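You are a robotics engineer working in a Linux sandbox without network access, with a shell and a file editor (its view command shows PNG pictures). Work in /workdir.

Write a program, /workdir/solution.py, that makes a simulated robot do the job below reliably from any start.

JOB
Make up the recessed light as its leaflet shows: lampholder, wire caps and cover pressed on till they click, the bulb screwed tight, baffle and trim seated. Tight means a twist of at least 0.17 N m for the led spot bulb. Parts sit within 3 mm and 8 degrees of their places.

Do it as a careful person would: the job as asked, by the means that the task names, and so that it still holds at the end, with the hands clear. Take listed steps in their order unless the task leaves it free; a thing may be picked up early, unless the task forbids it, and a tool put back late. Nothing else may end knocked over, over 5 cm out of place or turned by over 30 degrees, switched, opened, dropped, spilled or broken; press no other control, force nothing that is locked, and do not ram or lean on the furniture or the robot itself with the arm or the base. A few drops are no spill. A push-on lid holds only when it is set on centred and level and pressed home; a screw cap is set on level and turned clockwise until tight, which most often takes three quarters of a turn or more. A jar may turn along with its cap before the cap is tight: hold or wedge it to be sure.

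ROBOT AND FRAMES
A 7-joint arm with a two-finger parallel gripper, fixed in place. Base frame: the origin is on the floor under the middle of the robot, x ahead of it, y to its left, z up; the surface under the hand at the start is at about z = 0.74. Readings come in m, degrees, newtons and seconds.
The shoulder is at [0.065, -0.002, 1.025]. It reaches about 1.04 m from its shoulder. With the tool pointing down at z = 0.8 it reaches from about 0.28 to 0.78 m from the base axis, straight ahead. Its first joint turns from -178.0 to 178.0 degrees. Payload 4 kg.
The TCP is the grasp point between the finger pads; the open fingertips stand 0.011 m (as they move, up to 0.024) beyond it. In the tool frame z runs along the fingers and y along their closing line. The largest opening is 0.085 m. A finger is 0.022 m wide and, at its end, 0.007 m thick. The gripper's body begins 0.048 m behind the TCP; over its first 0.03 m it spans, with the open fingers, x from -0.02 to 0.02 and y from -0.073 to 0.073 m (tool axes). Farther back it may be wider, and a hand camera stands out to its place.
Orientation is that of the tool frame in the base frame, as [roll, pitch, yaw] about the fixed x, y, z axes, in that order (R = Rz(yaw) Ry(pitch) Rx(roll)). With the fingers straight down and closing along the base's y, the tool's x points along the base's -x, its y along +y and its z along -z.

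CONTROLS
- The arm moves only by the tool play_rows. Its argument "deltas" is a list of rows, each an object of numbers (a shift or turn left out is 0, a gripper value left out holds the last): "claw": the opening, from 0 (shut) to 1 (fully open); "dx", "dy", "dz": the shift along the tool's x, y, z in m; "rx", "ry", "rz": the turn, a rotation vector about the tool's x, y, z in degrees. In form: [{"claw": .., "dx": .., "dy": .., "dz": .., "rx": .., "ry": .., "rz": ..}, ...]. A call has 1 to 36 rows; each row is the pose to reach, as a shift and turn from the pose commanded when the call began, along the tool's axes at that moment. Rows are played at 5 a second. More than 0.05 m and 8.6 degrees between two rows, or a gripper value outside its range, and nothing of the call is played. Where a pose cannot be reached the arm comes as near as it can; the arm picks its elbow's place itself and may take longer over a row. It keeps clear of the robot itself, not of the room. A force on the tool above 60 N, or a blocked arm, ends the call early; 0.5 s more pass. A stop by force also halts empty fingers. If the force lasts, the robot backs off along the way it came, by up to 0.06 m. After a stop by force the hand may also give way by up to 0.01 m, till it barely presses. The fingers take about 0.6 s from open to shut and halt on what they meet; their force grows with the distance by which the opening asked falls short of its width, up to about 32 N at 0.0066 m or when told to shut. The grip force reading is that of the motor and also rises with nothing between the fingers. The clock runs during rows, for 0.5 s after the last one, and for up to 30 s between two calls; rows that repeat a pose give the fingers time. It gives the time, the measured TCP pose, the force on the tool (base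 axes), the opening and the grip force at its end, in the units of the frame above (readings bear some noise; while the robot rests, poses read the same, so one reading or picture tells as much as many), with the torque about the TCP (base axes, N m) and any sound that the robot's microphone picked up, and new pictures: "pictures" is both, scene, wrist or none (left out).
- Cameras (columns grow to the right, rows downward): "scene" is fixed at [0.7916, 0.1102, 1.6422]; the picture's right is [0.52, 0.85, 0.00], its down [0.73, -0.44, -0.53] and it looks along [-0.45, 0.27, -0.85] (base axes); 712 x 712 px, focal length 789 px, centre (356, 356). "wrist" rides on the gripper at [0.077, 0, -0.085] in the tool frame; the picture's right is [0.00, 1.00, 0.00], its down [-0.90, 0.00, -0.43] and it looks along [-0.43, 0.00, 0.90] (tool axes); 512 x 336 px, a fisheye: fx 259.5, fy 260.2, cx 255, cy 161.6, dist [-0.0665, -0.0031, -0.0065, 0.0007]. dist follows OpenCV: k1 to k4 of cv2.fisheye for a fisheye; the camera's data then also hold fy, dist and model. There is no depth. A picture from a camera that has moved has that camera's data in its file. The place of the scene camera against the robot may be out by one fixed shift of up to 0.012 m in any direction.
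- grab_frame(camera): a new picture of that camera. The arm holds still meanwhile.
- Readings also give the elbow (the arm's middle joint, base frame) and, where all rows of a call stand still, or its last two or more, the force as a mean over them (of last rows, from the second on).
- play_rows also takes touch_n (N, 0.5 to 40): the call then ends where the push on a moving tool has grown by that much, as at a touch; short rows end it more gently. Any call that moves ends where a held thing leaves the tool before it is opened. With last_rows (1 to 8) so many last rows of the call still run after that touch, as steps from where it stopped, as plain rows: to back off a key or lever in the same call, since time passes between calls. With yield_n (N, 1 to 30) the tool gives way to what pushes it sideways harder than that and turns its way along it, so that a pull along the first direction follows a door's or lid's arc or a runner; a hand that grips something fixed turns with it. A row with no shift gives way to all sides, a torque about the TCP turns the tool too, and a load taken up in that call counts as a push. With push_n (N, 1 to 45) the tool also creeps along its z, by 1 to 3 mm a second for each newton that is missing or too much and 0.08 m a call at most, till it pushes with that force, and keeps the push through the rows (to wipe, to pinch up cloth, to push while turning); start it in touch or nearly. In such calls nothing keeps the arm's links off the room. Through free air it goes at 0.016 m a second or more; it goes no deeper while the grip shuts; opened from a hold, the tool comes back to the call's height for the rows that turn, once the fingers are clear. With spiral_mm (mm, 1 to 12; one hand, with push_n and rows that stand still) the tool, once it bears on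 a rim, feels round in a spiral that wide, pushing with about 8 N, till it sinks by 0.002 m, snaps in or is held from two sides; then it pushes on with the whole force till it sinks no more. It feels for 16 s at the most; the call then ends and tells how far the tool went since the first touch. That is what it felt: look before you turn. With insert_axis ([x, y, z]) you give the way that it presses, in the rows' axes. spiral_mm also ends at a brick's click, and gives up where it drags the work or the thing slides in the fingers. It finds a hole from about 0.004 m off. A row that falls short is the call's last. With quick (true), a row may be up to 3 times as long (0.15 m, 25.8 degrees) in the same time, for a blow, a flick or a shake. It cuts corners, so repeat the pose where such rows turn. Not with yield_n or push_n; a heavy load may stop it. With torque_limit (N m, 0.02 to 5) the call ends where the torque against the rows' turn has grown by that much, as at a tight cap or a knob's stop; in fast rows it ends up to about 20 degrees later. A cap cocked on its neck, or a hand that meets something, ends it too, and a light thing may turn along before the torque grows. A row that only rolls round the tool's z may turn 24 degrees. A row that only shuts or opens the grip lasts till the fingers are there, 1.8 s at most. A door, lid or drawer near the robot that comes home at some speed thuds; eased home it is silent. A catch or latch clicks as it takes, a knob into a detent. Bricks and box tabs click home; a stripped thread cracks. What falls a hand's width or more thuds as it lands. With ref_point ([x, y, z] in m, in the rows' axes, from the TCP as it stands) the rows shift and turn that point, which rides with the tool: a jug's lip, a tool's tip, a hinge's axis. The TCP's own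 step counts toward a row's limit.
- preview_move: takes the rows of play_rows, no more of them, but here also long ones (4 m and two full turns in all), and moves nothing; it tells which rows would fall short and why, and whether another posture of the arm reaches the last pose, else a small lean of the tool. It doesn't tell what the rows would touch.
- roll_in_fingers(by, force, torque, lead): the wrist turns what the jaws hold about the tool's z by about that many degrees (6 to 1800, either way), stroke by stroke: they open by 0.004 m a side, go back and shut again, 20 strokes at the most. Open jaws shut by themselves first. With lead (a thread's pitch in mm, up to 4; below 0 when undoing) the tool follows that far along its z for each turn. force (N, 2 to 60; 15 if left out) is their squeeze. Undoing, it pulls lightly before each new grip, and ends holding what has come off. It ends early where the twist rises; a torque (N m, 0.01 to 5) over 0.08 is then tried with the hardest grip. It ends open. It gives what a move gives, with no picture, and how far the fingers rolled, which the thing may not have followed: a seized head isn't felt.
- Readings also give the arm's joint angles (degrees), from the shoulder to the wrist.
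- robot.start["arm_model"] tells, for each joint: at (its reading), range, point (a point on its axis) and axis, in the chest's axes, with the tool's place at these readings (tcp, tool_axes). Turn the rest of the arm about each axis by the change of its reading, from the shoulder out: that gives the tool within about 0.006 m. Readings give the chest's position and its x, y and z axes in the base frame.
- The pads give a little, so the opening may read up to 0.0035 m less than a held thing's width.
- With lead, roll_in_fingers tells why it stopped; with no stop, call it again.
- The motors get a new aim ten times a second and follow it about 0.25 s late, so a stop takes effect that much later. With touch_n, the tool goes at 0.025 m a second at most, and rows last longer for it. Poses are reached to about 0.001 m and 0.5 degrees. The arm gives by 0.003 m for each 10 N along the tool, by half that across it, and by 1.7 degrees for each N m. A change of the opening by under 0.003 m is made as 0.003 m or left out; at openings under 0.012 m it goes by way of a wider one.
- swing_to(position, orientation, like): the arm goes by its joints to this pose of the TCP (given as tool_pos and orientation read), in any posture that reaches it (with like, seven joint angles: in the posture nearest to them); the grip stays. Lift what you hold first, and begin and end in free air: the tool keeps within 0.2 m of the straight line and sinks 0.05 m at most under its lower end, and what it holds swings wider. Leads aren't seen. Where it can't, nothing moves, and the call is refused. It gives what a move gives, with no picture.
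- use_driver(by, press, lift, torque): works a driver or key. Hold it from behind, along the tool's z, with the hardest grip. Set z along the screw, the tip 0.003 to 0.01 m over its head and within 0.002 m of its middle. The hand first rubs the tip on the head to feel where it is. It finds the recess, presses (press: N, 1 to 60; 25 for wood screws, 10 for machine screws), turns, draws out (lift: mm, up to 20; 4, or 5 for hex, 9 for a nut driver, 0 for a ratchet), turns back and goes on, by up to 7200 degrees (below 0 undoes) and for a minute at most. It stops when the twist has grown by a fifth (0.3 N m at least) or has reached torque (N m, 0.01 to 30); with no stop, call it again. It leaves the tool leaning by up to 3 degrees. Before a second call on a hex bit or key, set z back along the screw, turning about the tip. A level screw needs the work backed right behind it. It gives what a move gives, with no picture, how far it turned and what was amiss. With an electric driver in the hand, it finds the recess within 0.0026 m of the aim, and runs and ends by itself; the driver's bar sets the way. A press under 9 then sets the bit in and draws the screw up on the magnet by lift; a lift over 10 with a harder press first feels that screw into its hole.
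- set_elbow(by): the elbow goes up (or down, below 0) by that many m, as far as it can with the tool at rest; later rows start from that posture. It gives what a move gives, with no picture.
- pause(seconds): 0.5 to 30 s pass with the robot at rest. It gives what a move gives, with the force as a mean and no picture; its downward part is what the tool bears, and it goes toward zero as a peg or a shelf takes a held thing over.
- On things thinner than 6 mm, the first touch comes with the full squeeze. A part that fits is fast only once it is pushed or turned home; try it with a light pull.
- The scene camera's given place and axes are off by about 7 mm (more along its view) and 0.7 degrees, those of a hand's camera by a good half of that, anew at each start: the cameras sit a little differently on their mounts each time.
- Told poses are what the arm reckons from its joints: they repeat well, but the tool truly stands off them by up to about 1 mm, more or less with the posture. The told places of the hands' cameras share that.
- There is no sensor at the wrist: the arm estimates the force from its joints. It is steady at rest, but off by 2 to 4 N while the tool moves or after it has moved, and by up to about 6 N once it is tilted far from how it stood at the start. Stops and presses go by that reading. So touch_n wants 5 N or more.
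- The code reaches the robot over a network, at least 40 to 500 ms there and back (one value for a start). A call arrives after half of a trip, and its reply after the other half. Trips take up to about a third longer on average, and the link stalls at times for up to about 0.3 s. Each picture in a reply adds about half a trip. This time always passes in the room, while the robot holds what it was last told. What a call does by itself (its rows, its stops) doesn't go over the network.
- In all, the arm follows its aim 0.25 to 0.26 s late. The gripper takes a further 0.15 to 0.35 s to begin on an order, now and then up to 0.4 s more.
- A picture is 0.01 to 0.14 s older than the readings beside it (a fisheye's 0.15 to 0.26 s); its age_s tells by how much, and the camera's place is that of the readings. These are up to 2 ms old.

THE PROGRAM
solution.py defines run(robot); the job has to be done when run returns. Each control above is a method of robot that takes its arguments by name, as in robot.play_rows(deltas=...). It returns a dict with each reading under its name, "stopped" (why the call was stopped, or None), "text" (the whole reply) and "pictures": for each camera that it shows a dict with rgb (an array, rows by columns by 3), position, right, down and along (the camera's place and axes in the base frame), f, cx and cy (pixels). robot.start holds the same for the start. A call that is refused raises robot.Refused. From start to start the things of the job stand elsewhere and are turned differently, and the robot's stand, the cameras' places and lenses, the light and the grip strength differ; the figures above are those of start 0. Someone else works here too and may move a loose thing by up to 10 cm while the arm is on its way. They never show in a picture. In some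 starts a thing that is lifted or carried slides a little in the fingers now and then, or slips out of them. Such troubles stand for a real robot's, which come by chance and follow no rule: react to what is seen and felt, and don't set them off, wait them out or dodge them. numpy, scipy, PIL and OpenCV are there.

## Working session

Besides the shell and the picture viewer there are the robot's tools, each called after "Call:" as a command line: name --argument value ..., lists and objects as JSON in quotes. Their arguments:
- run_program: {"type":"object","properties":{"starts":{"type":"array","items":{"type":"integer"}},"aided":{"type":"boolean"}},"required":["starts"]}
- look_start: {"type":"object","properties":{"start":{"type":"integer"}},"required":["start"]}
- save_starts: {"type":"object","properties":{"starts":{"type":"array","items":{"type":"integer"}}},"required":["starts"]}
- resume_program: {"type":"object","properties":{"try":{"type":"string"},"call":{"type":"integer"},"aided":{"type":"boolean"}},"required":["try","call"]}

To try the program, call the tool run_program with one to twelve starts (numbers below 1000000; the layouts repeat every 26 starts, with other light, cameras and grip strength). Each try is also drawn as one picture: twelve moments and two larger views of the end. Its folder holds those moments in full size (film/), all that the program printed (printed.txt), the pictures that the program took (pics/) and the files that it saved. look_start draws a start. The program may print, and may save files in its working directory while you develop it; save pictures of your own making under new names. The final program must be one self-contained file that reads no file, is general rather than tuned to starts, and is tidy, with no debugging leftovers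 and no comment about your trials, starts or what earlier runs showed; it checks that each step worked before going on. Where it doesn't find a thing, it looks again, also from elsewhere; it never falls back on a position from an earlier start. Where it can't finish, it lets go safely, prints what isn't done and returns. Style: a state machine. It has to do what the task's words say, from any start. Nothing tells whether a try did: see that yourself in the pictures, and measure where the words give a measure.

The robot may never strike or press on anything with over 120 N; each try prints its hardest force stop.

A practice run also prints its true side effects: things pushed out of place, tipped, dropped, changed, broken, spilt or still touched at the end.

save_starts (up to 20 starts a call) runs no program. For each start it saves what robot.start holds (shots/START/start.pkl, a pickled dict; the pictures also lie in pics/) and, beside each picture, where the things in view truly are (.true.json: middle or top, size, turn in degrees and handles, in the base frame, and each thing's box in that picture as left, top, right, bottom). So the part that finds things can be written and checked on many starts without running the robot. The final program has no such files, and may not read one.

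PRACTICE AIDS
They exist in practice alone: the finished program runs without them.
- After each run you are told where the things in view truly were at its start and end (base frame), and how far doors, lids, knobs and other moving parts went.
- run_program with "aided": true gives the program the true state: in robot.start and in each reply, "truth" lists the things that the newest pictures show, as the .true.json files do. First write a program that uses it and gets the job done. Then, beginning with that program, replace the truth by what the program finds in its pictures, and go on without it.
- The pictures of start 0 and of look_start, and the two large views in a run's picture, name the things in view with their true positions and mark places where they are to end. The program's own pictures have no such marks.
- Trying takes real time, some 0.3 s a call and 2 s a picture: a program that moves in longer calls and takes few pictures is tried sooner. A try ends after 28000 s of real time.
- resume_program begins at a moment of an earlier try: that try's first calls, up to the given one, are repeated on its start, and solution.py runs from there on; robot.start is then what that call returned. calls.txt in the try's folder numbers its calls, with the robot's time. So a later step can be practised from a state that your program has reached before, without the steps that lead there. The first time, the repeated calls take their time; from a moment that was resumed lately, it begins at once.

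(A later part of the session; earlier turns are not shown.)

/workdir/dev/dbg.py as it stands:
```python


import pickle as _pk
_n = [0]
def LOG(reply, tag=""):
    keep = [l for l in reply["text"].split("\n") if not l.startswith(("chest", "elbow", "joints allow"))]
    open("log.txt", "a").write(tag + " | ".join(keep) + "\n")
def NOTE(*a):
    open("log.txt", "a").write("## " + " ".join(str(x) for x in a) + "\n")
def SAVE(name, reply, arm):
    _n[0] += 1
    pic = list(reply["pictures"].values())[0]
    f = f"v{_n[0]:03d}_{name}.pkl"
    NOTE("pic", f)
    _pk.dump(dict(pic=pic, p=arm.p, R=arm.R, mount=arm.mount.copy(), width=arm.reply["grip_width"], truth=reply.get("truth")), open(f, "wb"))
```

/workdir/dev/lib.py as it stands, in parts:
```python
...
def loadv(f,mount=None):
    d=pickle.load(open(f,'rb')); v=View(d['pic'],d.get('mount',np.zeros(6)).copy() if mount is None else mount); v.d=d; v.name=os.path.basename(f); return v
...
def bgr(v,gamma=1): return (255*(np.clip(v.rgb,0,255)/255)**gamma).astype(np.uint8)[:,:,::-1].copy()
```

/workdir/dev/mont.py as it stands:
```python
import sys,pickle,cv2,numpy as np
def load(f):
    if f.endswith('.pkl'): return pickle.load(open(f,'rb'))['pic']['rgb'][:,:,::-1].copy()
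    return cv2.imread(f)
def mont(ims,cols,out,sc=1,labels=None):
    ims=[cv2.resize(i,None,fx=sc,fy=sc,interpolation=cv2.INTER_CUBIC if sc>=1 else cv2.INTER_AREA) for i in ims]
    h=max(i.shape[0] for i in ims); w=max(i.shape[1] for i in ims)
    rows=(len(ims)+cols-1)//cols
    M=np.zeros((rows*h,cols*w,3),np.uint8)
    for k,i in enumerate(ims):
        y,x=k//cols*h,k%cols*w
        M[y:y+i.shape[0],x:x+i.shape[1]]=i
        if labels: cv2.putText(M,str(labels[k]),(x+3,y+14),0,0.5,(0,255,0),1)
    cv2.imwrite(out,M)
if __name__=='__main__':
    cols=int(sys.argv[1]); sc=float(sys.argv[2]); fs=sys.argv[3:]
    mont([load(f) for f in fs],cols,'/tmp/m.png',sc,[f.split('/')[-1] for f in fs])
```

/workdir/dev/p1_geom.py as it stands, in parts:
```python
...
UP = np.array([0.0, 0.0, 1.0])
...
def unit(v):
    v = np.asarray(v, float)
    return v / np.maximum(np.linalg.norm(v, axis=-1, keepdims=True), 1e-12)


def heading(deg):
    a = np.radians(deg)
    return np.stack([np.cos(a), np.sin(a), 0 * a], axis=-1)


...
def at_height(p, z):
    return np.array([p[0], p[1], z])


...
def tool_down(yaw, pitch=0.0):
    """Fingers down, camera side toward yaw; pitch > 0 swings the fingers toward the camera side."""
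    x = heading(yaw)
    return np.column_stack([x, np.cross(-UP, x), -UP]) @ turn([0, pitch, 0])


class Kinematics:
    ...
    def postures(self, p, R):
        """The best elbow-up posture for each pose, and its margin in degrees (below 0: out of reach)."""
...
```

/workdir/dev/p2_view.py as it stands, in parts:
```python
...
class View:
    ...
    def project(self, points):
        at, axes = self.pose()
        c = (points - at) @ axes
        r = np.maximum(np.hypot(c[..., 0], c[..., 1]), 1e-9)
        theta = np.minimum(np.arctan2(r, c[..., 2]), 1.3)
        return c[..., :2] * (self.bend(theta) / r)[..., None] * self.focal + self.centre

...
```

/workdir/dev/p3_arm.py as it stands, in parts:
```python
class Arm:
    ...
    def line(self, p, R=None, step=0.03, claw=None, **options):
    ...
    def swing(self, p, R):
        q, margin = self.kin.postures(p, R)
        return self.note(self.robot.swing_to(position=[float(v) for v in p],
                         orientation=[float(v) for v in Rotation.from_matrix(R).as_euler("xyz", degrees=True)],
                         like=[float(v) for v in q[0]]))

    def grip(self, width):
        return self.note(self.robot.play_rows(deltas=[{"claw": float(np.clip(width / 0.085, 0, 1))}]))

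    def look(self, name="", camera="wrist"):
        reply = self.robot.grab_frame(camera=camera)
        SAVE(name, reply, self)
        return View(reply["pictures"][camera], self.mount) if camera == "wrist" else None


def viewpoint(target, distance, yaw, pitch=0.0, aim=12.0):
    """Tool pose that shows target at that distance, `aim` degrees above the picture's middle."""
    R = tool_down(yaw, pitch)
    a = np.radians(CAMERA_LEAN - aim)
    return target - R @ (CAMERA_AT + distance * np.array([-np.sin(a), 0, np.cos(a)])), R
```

View /tmp/m.png

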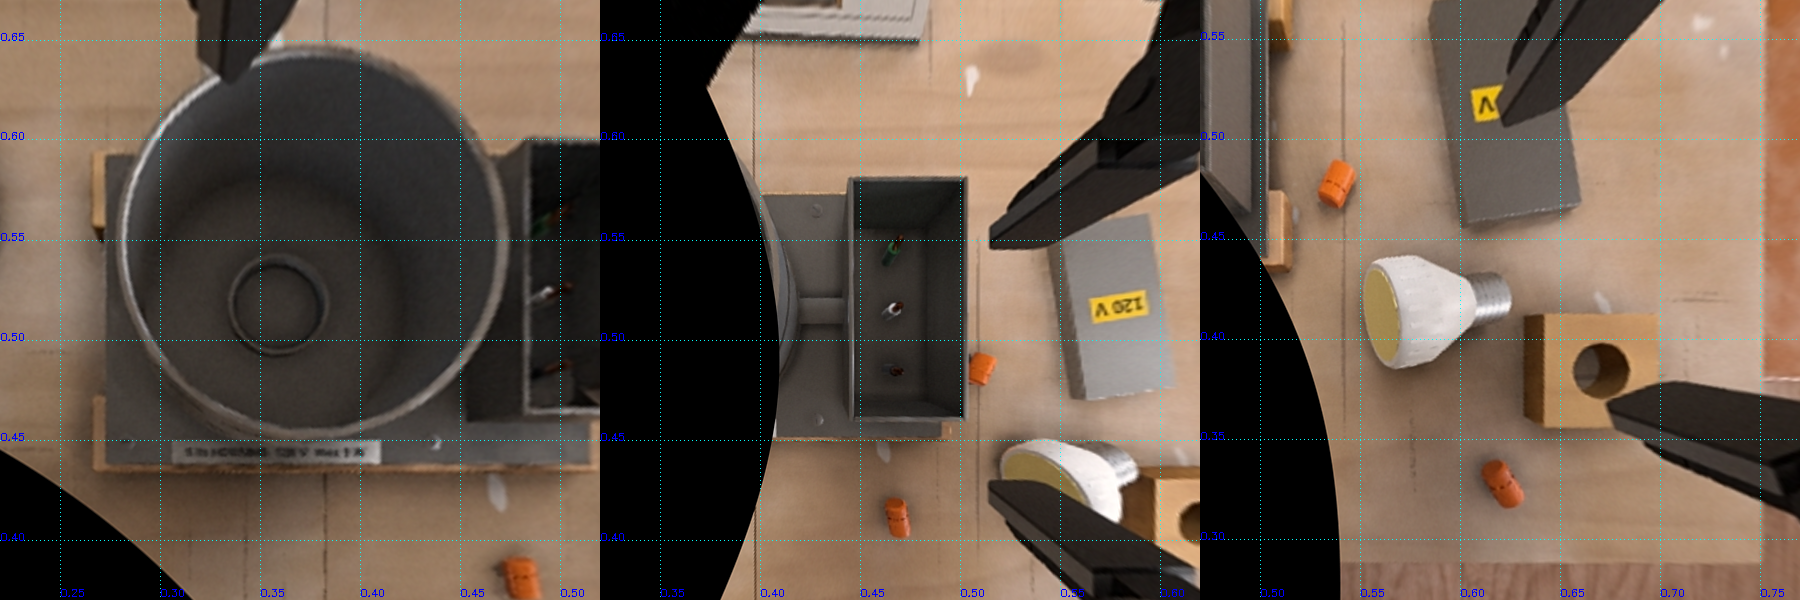

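```bash
cd /workdir; cat > dev/x1.py <<'EOF'

def run(robot):
    a=Arm(robot)
    def see(name,t,d,yaw,pitch=0,aim=12,zmin=0.0):
        p,R=viewpoint(np.array(t),d,yaw,pitch,aim)
        q,m=a.kin.postures(p,R)
        if m[0]<3 or p[2]<zmin: print('skip',name,yaw,pitch,m,p); return
        far=Rotation.from_matrix(a.R.T@R).magnitude()>0.3 or np.linalg.norm(a.p-p)>0.08
        if far:
            if a.p[2]<0.95: a.line(at_height(a.p,0.95))
            a.swing(at_height(p,max(p[2],0.95)),R)
        a.line(p,R); a.look(name)
    H=[0.40,0.517,0.80]
    for yaw in (180,110,40,-30,-90): see('h',H,0.23,yaw,0,zmin=0.88)
    for yaw in (-90,90): see('box',[0.47,0.518,0.79],0.20,yaw,0,zmin=0.87)
    see('box',[0.475,0.518,0.79],0.16,0,0,zmin=0.84)
    see('hs',[0.38,0.517,0.79],0.26,180,30,0,zmin=0.88)
    see('hs',[0.40,0.517,0.79],0.28,-90,-20,0,zmin=0.88)
    for yaw in (190,100,10,-70): see('trim',[0.145,0.576,0.75],0.2,yaw)
    see('trims',[0.145,0.576,0.75],0.2,90,60,10,zmin=0.79)
    for yaw in (190,100,10): see('baffle',[0.198,0.374,0.76],0.2,yaw)
    see('baffles',[0.198,0.374,0.76],0.17,120,-40,5,zmin=0.80)
    for yaw in (0,90): see('holder',[0.341,0.632,0.76],0.22,yaw,zmin=0.87)
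    for yaw in (180,90,0,-70): see('bulb',[0.597,0.422,0.76],0.16,yaw)
    for yaw in (180,90): see('stand',[0.667,0.385,0.76],0.15,yaw)
    for yaw in (180,90): see('cover',[0.633,0.527,0.75],0.16,yaw,10)
    see('capo',[0.489,0.387,0.747],0.13,-80,-25,0,zmin=0.77)
    see('capc',[0.489,0.387,0.747],0.13,100,10,0,zmin=0.77)
    a.line(at_height(a.p,1.0))
    a.swing(np.array([0.33,0.62,0.92]),tool_down(90,70)); a.look('leaflet')
    a.line(a.p+[0.05,0.02,-0.02]); a.look('leaflet')
    a.line(a.p+[0,-0.1,0.1])
    # the gripper, square to the scene camera
    c=robot.start['pictures']['scene']
    p=c['position']+0.5*c['along']+0.1*c['down']
    z=c['down']
    for nm,y in (('gx',c['along']),('gy',c['right'])):
        R=np.column_stack([np.cross(y,z),y,z]); u,_,vt=np.linalg.svd(R); R=u@vt
        print(a.kin.postures(p,R))
        try:
            a.swing(p,R)
            for w in (0.085,0.05,0.038,0.014,0.0) if nm=='gy' else (0.085,0.014):
                a.grip(w); a.look(nm,'scene'); a.look(nm+'w')
        except robot.Refused as e: print(e)
EOF
cat dev/p1_geom.py dev/p2_view.py dev/p3_arm.py dev/dbg.py dev/x1.py > solution.py
```

```text
(no output)
```

Call:
run_program --starts '[0]' --aided true

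```text
start 0: the program crashed; ended at 160 s after 77 calls; force stops 0; side effects: none; picture: runs/005_start0/film.png
truly, at the start (base frame, m): light baffle middle [0.198, 0.374, 0.758], turned -52.0 degrees; light trim ring middle [0.145, 0.576, 0.749], turned -8.0 degrees; porcelain lampholder middle [0.341, 0.632, 0.759], turned -124.0 degrees; led spot bulb middle [0.597, 0.422, 0.76], turned 10.0 degrees; push-on wire cap middle [0.544, 0.486, 0.747], turned -115.0 degrees; push-on wire cap middle [0.489, 0.387, 0.747], turned 100.0 degrees; push-on wire cap middle [0.632, 0.329, 0.747], turned 121.0 degrees; splice cover middle [0.633, 0.527, 0.745], turned -171.0 degrees
truly, at the end (base frame, m): light baffle middle [0.198, 0.374, 0.758], turned -52.0 degrees; light trim ring middle [0.145, 0.576, 0.749], turned -8.0 degrees; porcelain lampholder middle [0.341, 0.632, 0.759], turned -124.0 degrees; led spot bulb middle [0.597, 0.422, 0.76], turned 10.0 degrees; push-on wire cap middle [0.544, 0.486, 0.747], turned -115.0 degrees; push-on wire cap middle [0.489, 0.387, 0.747], turned 100.0 degrees; push-on wire cap middle [0.632, 0.329, 0.747], turned 121.0 degrees; splice cover middle [0.633, 0.527, 0.745], turned -171.0 degrees; recessed light leaflet middle [0.3, 0.816, 0.873], turned -2.0 degrees
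skip hs 180 30 [-99.] [0.42458332 0.517      0.93708635]
skip trims 90 60 [-1.24005938] [0.145      0.47093031 0.78346613]
Traceback (most recent call last):
  File "solution.py", line 260, in run
    for yaw in (180,90,0,-70): see('bulb',[0.597,0.422,0.76],0.16,yaw)
                               ~~~^^^^^^^^^^^^^^^^^^^^^^^^^^^^^^^^^^^^
  File "solution.py", line 247, in see
    a.swing(at_height(p,max(p[2],0.95)),R)
    ~~~~~~~^^^^^^^^^^^^^^^^^^^^^^^^^^^^^^^
  File "solution.py", line 204, in swing
    return self.note(self.robot.swing_to(position=[float(v) for v in p],
                     ~~~~~~~~~~~~~~~~~~~^^^^^^^^^^^^^^^^^^^^^^^^^^^^^^^^
Refused: it found no way there; nothing moved
```

```bash
cd /workdir; tail -4 runs/005_start0/log.txt; tail -3 runs/005_start0/calls.txt; python3 - <<'EOF'
s=open('dev/x1.py').read()
i=s.index("    H=["); j=s.index("    for yaw in (180,90,0,-70): see('bulb'")
s=s[:i]+"    _n[0]=40\n"+s[j:].replace("(180,90,0,-70)","(90,0,-70)",1)
s=s.replace("a.swing(at_height(p,max(p[2],0.95)),R)","""for z in (0.95,0.92,0.89,0.86):
                if a.kin.postures(at_height(p,max(p[2],z)),R)[1][0]>10: break
            a.swing(at_height(p,max(p[2],z)),R)""").replace("if a.p[2]<0.95: a.line(at_height(a.p,0.95))","if a.p[2]<0.90: a.line(at_height(a.p,0.90))")
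s=s.replace("c=robot.start['pictures']['scene']","c=robot.grab_frame(camera='scene')['pictures']['scene']")
open('dev/x1.py','w').write(s)
EOF
cat dev/p1_geom.py dev/p2_view.py dev/p3_arm.py dev/dbg.py dev/x1.py > solution.py
```

```text
t: 157.6 | tool_pos: [0.3409, 0.6066, 0.95] | orientation: [179.8, 0.1, 89.9] | force: [-0.9, 1.2, 1.3] | torque: [-0.19, -0.21, 0.15] | grip_width: 0.0851 | grip_force: 0.0 | joint angles: [64.9, 57.3, -1.1, 31.4, 1.2, 91.3, 24.4]
t: 158.8 | tool_pos: [0.3412, 0.6058, 0.8887] | orientation: [-179.8, -0.2, 89.8] | force: [-2.6, -0.1, 3.8] | torque: [0.07, -0.43, 0.07] | grip_width: 0.0851 | grip_force: 0.1 | joint angles: [64.4, 58.2, -1.7, 40.8, 1.2, 81.0, 24.4]
## pic v019_holder.pkl
t: 160.2 | tool_pos: [0.3404, 0.6064, 0.9493] | orientation: [-179.8, -0.1, 89.9] | force: [-0.8, 2.1, 0.1] | torque: [-0.32, -0.04, 0.08] | grip_width: 0.0851 | grip_force: 0.0 | joint angles: [64.5, 57.3, -1.8, 31.6, 1.2, 91.1, 24.4]
74 158.8 s play_rows
75 158.9 s grab_frame
76 160.2 s play_rows
```

Call:
resume_program --try "005_start0" --call 76 --aided true

```text
start 0: the program ran to its end; ended at 274 s after 57 calls; force stops 0; side effects: none; picture: runs/006_start0/film.png
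truly, at the start (base frame, m): light baffle middle [0.198, 0.374, 0.758], turned -52.0 degrees; light trim ring middle [0.145, 0.576, 0.749], turned -8.0 degrees; porcelain lampholder middle [0.341, 0.632, 0.759], turned -124.0 degrees; led spot bulb middle [0.597, 0.422, 0.76], turned 10.0 degrees; push-on wire cap middle [0.544, 0.486, 0.747], turned -115.0 degrees; push-on wire cap middle [0.489, 0.387, 0.747], turned 100.0 degrees; push-on wire cap middle [0.632, 0.329, 0.747], turned 121.0 degrees; splice cover middle [0.633, 0.527, 0.745], turned -171.0 degrees
truly, at the end (base frame, m): light baffle middle [0.198, 0.374, 0.758], turned -52.0 degrees; light trim ring middle [0.145, 0.576, 0.749], turned -8.0 degrees; porcelain lampholder middle [0.341, 0.632, 0.759], turned -124.0 degrees; led spot bulb middle [0.597, 0.422, 0.76], turned 10.0 degrees; push-on wire cap middle [0.544, 0.486, 0.747], turned -115.0 degrees; push-on wire cap middle [0.489, 0.387, 0.747], turned 100.0 degrees; push-on wire cap middle [0.632, 0.329, 0.747], turned 121.0 degrees; splice cover middle [0.633, 0.527, 0.745], turned -171.0 degrees
skip stand 180 0 [-99.] [0.7089832  0.385      0.82085549]
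skip cover 180 10 [-99.] [0.68430234 0.527      0.812622  ]
(array([[  43.71052719,   26.22293438,    0.        ,   77.50383018,
        -119.29501789,  -70.28846503,   -4.25872659]]), array([46.71153497]))
(array([[43.68208423, 26.20652359,  0.        , 77.41762802, 60.67131346,
        70.30716667, 85.86007728]]), array([46.69283333]))
```

```bash
cd /workdir; ls runs/006_start0/*.pkl runs/005_start0/*.pkl | xargs -n1 basename | tr '\n' ' '; python3 dev/mont.py 2 1.8 runs/006_start0/*leaflet.pkl runs/006_start0/*capo.pkl runs/006_start0/*capc.pkl runs/005_start0/*baffles.pkl runs/005_start0/*hs.pkl; cp /tmp/m.png /tmp/m1.png
cat > /tmp/a.py <<'EOF'
import sys; sys.path.insert(0,'dev')
from lib import *
ims=[]
for f in sorted(glob.glob('runs/006_start0/*_g[xy].pkl')):
    d=pickle.load(open(f,'rb')); c=d['pic']; p,R=d['p'],d['R']
    ax=R[:,0] if 'gx' in f else R[:,1]
    res=0.0004
    X,Z=np.meshgrid(np.arange(-0.11,0.11,res),np.arange(-0.2,0.04,res))
    P=p+X[...,None]*ax+Z[...,None]*R[:,2]-c['position']
    u=(P@c['right']/(P@c['along'])*c['f']+c['cx']).astype(np.float32); v=(P@c['down']/(P@c['along'])*c['f']+c['cy']).astype(np.float32)
    im=cv2.remap((255*(c['rgb']/255.)**0.6).astype(np.uint8),u,v,cv2.INTER_CUBIC)[:,:,::-1].copy()
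    for k in range(-10,11,2):
        x=int((k/100+0.11)/res); im[::4,x]=(0,255,0); cv2.putText(im,str(k*10),(x,595),0,0.4,(255,0,0))
    for k in range(-18,4,2):
        y=int((k/100+0.2)/res); im[y,::4]=(0,255,0); cv2.putText(im,str(k*10),(0,y),0,0.4,(255,0,0))
    ims.append(im); print(f,d['width'])
mont([ims[k] for k in (0,1,2,4,5,6)],3,'/tmp/m.png')
EOF
python3 /tmp/a.py
```

```text
v001_h.pkl v002_h.pkl v003_h.pkl v004_h.pkl v005_h.pkl v006_box.pkl v007_box.pkl v008_box.pkl v009_hs.pkl v010_trim.pkl v011_trim.pkl v012_trim.pkl v013_trim.pkl v014_baffle.pkl v015_baffle.pkl v016_baffle.pkl v017_baffles.pkl v018_holder.pkl v019_holder.pkl v041_bulb.pkl v042_bulb.pkl v043_bulb.pkl v044_stand.pkl v045_cover.pkl v046_capo.pkl v047_capc.pkl v048_leaflet.pkl v049_leaflet.pkl v050_gx.pkl v051_gxw.pkl v052_gx.pkl v053_gxw.pkl v054_gy.pkl v055_gyw.pkl v056_gy.pkl v057_gyw.pkl v058_gy.pkl v059_gyw.pkl v060_gy.pkl v061_gyw.pkl v062_gy.pkl v063_gyw.pkl runs/006_start0/v050_gx.pkl 0.0851
runs/006_start0/v052_gx.pkl 0.0141
runs/006_start0/v054_gy.pkl 0.0851
runs/006_start0/v056_gy.pkl 0.0504
runs/006_start0/v058_gy.pkl 0.0385
runs/006_start0/v060_gy.pkl 0.0143
runs/006_start0/v062_gy.pkl 0.0
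```

View /tmp/m1.png

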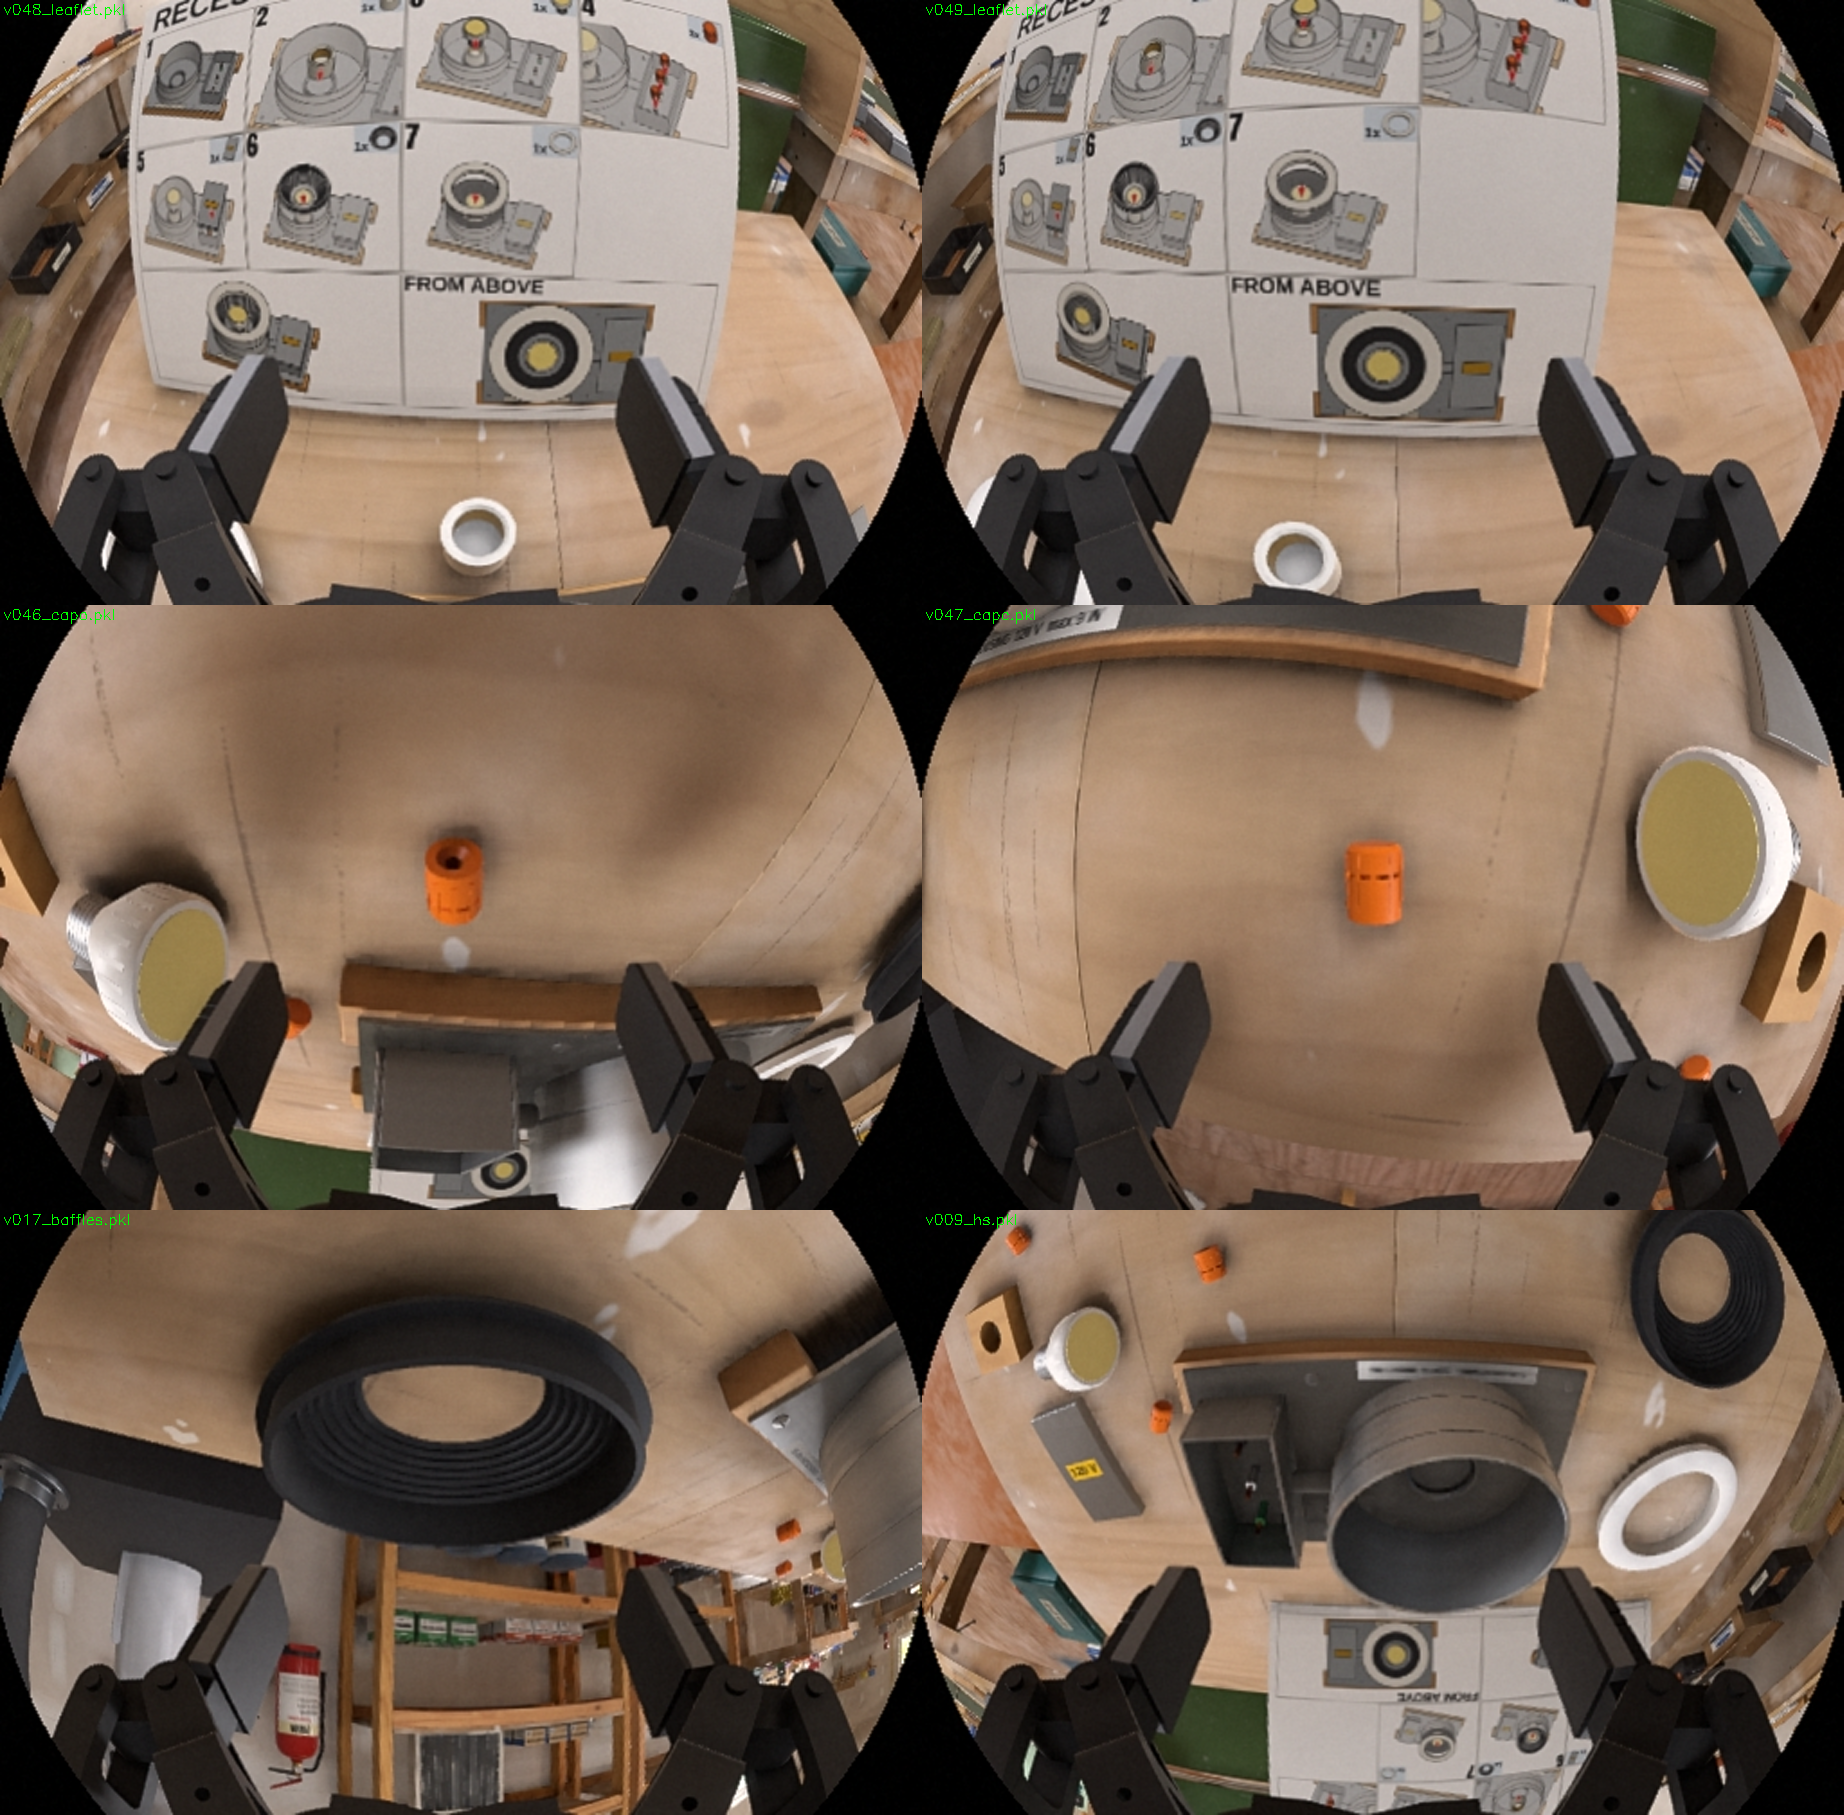

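View /tmp/m.png

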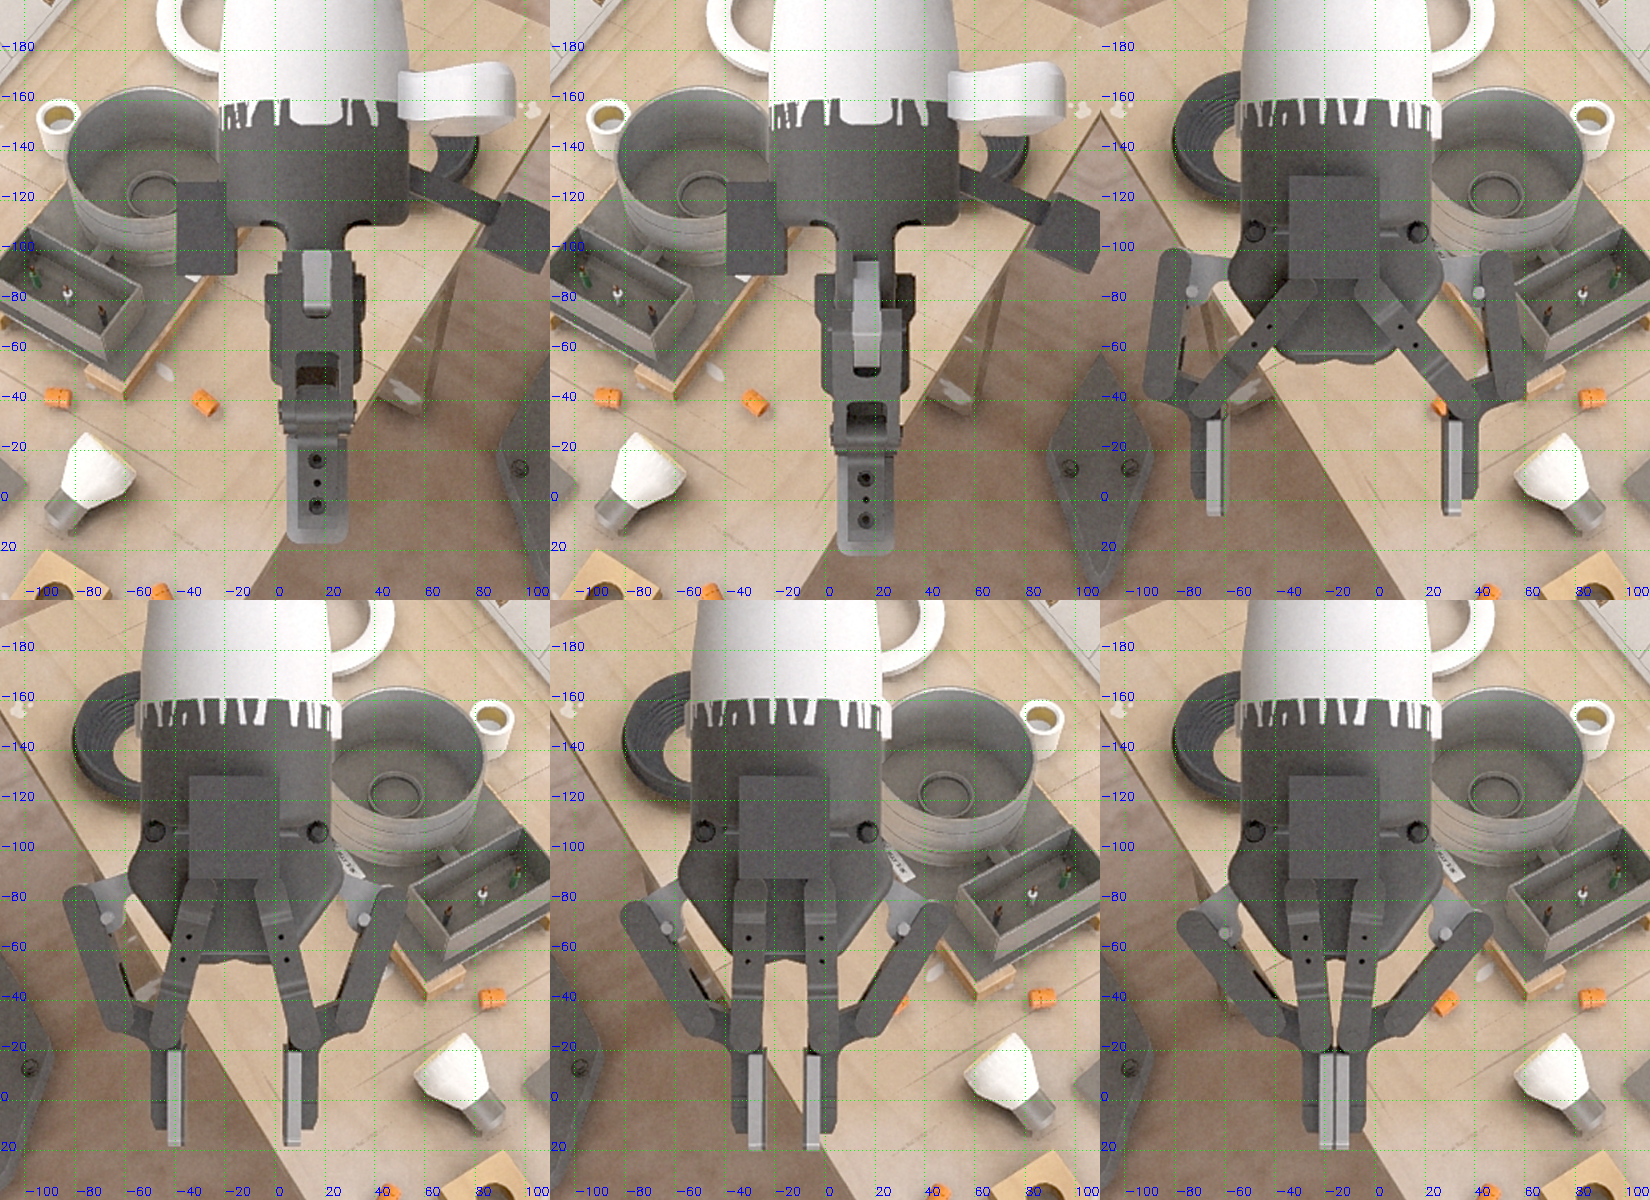

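```bash
cd /workdir; cat > /tmp/meas.py <<'EOF'
import sys; sys.path.insert(0,'/workdir/dev')
from lib import *
from scipy.ndimage import gaussian_filter1d
def circle(c,r,n=72,sign=1):
    d=heading(np.arange(n)*360/n+2); return np.stack([np.asarray(c)+r*d, np.cross(UP,d)*sign],1)
def rect(c,yaw,hx,hy,n=16,sign=1):
    x,y=heading(yaw),heading(yaw+90); s=np.linspace(-.85,.85,n)[:,None]; out=[]
    for a,b,ha,hb in ((x,y,hx,hy),(y,-x,hy,hx),(-x,-y,hx,hy),(-y,x,hy,hx)):
        P=np.asarray(c)+a*ha+b*hb*s; out.append(np.stack([P,0*P+b*sign],1))
    return np.vstack(out)
HAND=np.zeros((336,512),np.uint8)
cv2.fillPoly(HAND,[np.array([(132,193),(158,193),(166,225),(146,295),(170,322),(340,322),(360,295),(336,225),(344,193),(372,193),(412,245),(460,248),(512,336),(0,336),(45,248),(95,245)])],1)
yy,xx=np.mgrid[:336,:512]; HAND[np.hypot(xx-255,yy-161.6)>250]=1; HAND[:3]=1
def find(v,E,reach):
    # sign=+1: brighter on the outside
    uv=v.project(E[:,0]); t=unit(v.project(E[:,0]+1e-4*E[:,1])-uv); n=np.stack([-t[:,1],t[:,0]],1)
    s=np.arange(-reach-2,reach+2.01,0.5)
    g=(uv[:,None,None]+s[None,:,None,None]*n[:,None,None]+np.array([-1.5,0,1.5])[None,None,:,None]*t[:,None,None]).astype(np.float32).reshape(len(uv),-1,2)
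    L=np.log(v.rgb.mean(2)+15)
    prof=cv2.remap(L,g[...,0],g[...,1],cv2.INTER_CUBIC).reshape(len(uv),-1,3).mean(2)
    bad=cv2.remap(HAND,g[...,0],g[...,1],cv2.INTER_NEAREST,borderValue=1).any(1)
    d=gaussian_filter1d(np.exp(prof),1.2,order=1,axis=1)*2/np.exp(prof).mean(1,keepdims=True)
    k=4+np.argmax(d[:,4:-4],1); i=np.arange(len(k)); a,b,c=d[i,k-1],d[i,k],d[i,k+1]
    ok=~bad&(b>0.025)&(b>=a)&(b>=c)
    off=s[k]+0.25*(a-c)/np.minimum(a-2*b+c,-1e-9)
    return uv+n*off[:,None],n,ok
def fit(views,model,x,free,mount,reaches,cal=True):
    x=dict(x)
    for reach in reaches:
        obs=[find(v,model(x,v),reach) for v in views]
        def res(z):
            xx=dict(x); xx.update(zip(free,z))
            if cal: mount[:]=z[-6:]
            return np.concatenate([((v.project(model(xx,v)[:,0])-o[0])*o[1]).sum(1)[o[2]] for v,o in zip(views,obs)])
        z=np.r_[[x[k] for k in free],mount if cal else []]
        r=least_squares(res,z,loss='cauchy',f_scale=max(0.5,reach/5),x_scale='jac'); e=res(r.x); x.update(zip(free,r.x))
    print('n',len(e),'med',np.median(abs(e)).round(3),'mount',mount[:3],mount[3:]*1000); print({k:round(float(x[k]),4) for k in free})
    return x,obs
def draw(v,E,o=None,sc=2):
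    im=cv2.resize(bgr(v,0.7),None,fx=sc,fy=sc,interpolation=cv2.INTER_CUBIC)
    for p in v.project(E[:,0]): cv2.circle(im,tuple(((p+.5)*sc-.5).round().astype(int)),1,(0,255,0),-1)
    if o:
        for p in o[0][o[2]]: cv2.circle(im,tuple(((p+.5)*sc-.5).round().astype(int)),0,(0,0,255),-1)
    return im
if __name__=='__main__':
    mount=np.zeros(6)
    V=[loadv(f,mount) for f in sorted(glob.glob('runs/005_start0/*_trim.pkl')+glob.glob('runs/005_start0/*_baffle.pkl')+glob.glob('runs/004_start0/v001*.pkl'))]
    def model(x,v):
        out=[]
        if 'baffle' not in v.name: out+=[circle([x['tx'],x['ty'],x['tz']],x['tr'],sign=-1),circle([x['tx'],x['ty'],x['tz2']],x['tr2'])]
        if 'trim' not in v.name: out+=[circle([x['bx'],x['by'],x['bz']],x['br']),circle([x['bx'],x['by'],0.741],x['br2'],sign=-1)]
        return np.vstack(out)
    x=dict(tx=.145,ty=.576,tz=.757,tr=.075,tz2=.758,tr2=.053,bx=.198,by=.374,bz=.765,br=.067,br2=.035)
    x,obs=fit(V,model,x,['tx','ty','bx','by','br2','tr2'],mount,[14,10,6])
    x,obs=fit(V,model,x,list(x),mount,[5,3,2])
    mont([draw(v,model(x,v),o,1.2) for v,o in zip(V,obs)][2:8],3,'/tmp/m.png')
    np.save('/tmp/mount0.npy',mount)
EOF
python3 /tmp/meas.py
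```

```text
n 1236 med 0.286 mount [ 0.1358  0.0535 -0.0397] [1.9136 5.0883 9.1539]
{'tx': 0.1448, 'ty': 0.577, 'bx': 0.1978, 'by': 0.3744, 'br2': 0.033, 'tr2': 0.0522}
n 1256 med 0.256 mount [ 0.1676  0.0969 -0.0137] [1.7095 5.7225 7.7066]
{'tx': 0.1447, 'ty': 0.5767, 'tz': 0.7571, 'tr': 0.0753, 'tz2': 0.7583, 'tr2': 0.0525, 'bx': 0.1978, 'by': 0.3744, 'bz': 0.771, 'br': 0.0661, 'br2': 0.0333}
```

View /tmp/m.png

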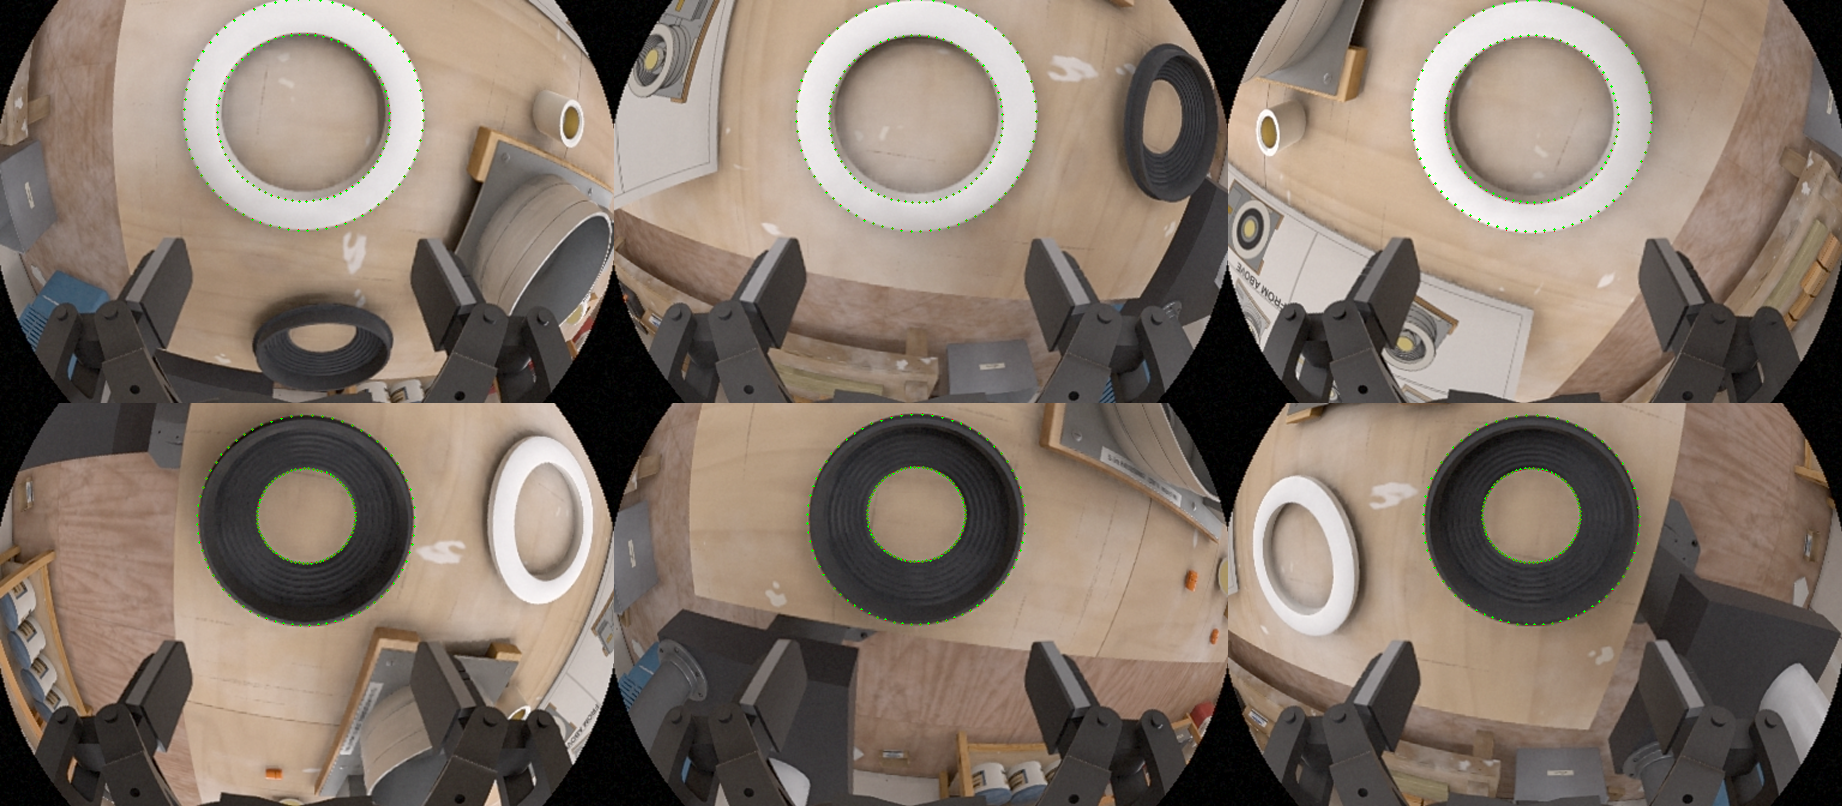

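```bash
cd /workdir; cat > /tmp/meas2.py <<'EOF'
exec(open('/tmp/meas.py').read().split("if __name__")[0])
mount=np.load('/tmp/mount0.npy')
fs=sorted(glob.glob('runs/005_start0/v00*.pkl'))
V=[loadv(f,mount) for f in fs]
def model(x,v):
    c=np.array([x['cx'],x['cy'],0]); X=heading(x['yaw']); Y=heading(x['yaw']+90)
    return np.vstack([circle(c+UP*x['cz'],x['cr']), rect(c+X*x['bo']+Y*x['by']+UP*x['bz'],x['yaw'],x['hx'],x['hy'])])
x=dict(cx=.358,cy=.516,yaw=0,cz=.83,cr=.062,bo=.118,by=0,bz=.80,hx=.026,hy=.054)
x,obs=fit(V,model,x,list(x),mount,[12,8,5,3,2],cal=False)
x,obs=fit(V,model,x,list(x),mount,[2],cal=False)
mont([draw(V[k],model(x,V[k]),obs[k],1.8) for k in (0,3,5,7)],2,'/tmp/m.png')
pickle.dump(x,open('/tmp/x0.pkl','wb'))
EOF
python3 /tmp/meas2.py
```

```text
n 1115 med 0.292 mount [ 0.1676  0.0969 -0.0137] [1.7095 5.7225 7.7066]
{'cx': 0.3599, 'cy': 0.5203, 'yaw': -0.03, 'cz': 0.8303, 'cr': 0.0631, 'bo': 0.1189, 'by': 0.0001, 'bz': 0.8031, 'hx': 0.025, 'hy': 0.0529}
n 1115 med 0.293 mount [ 0.1676  0.0969 -0.0137] [1.7095 5.7225 7.7066]
{'cx': 0.3599, 'cy': 0.5203, 'yaw': -0.0295, 'cz': 0.8303, 'cr': 0.0631, 'bo': 0.1189, 'by': 0.0001, 'bz': 0.8031, 'hx': 0.025, 'hy': 0.0529}
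```

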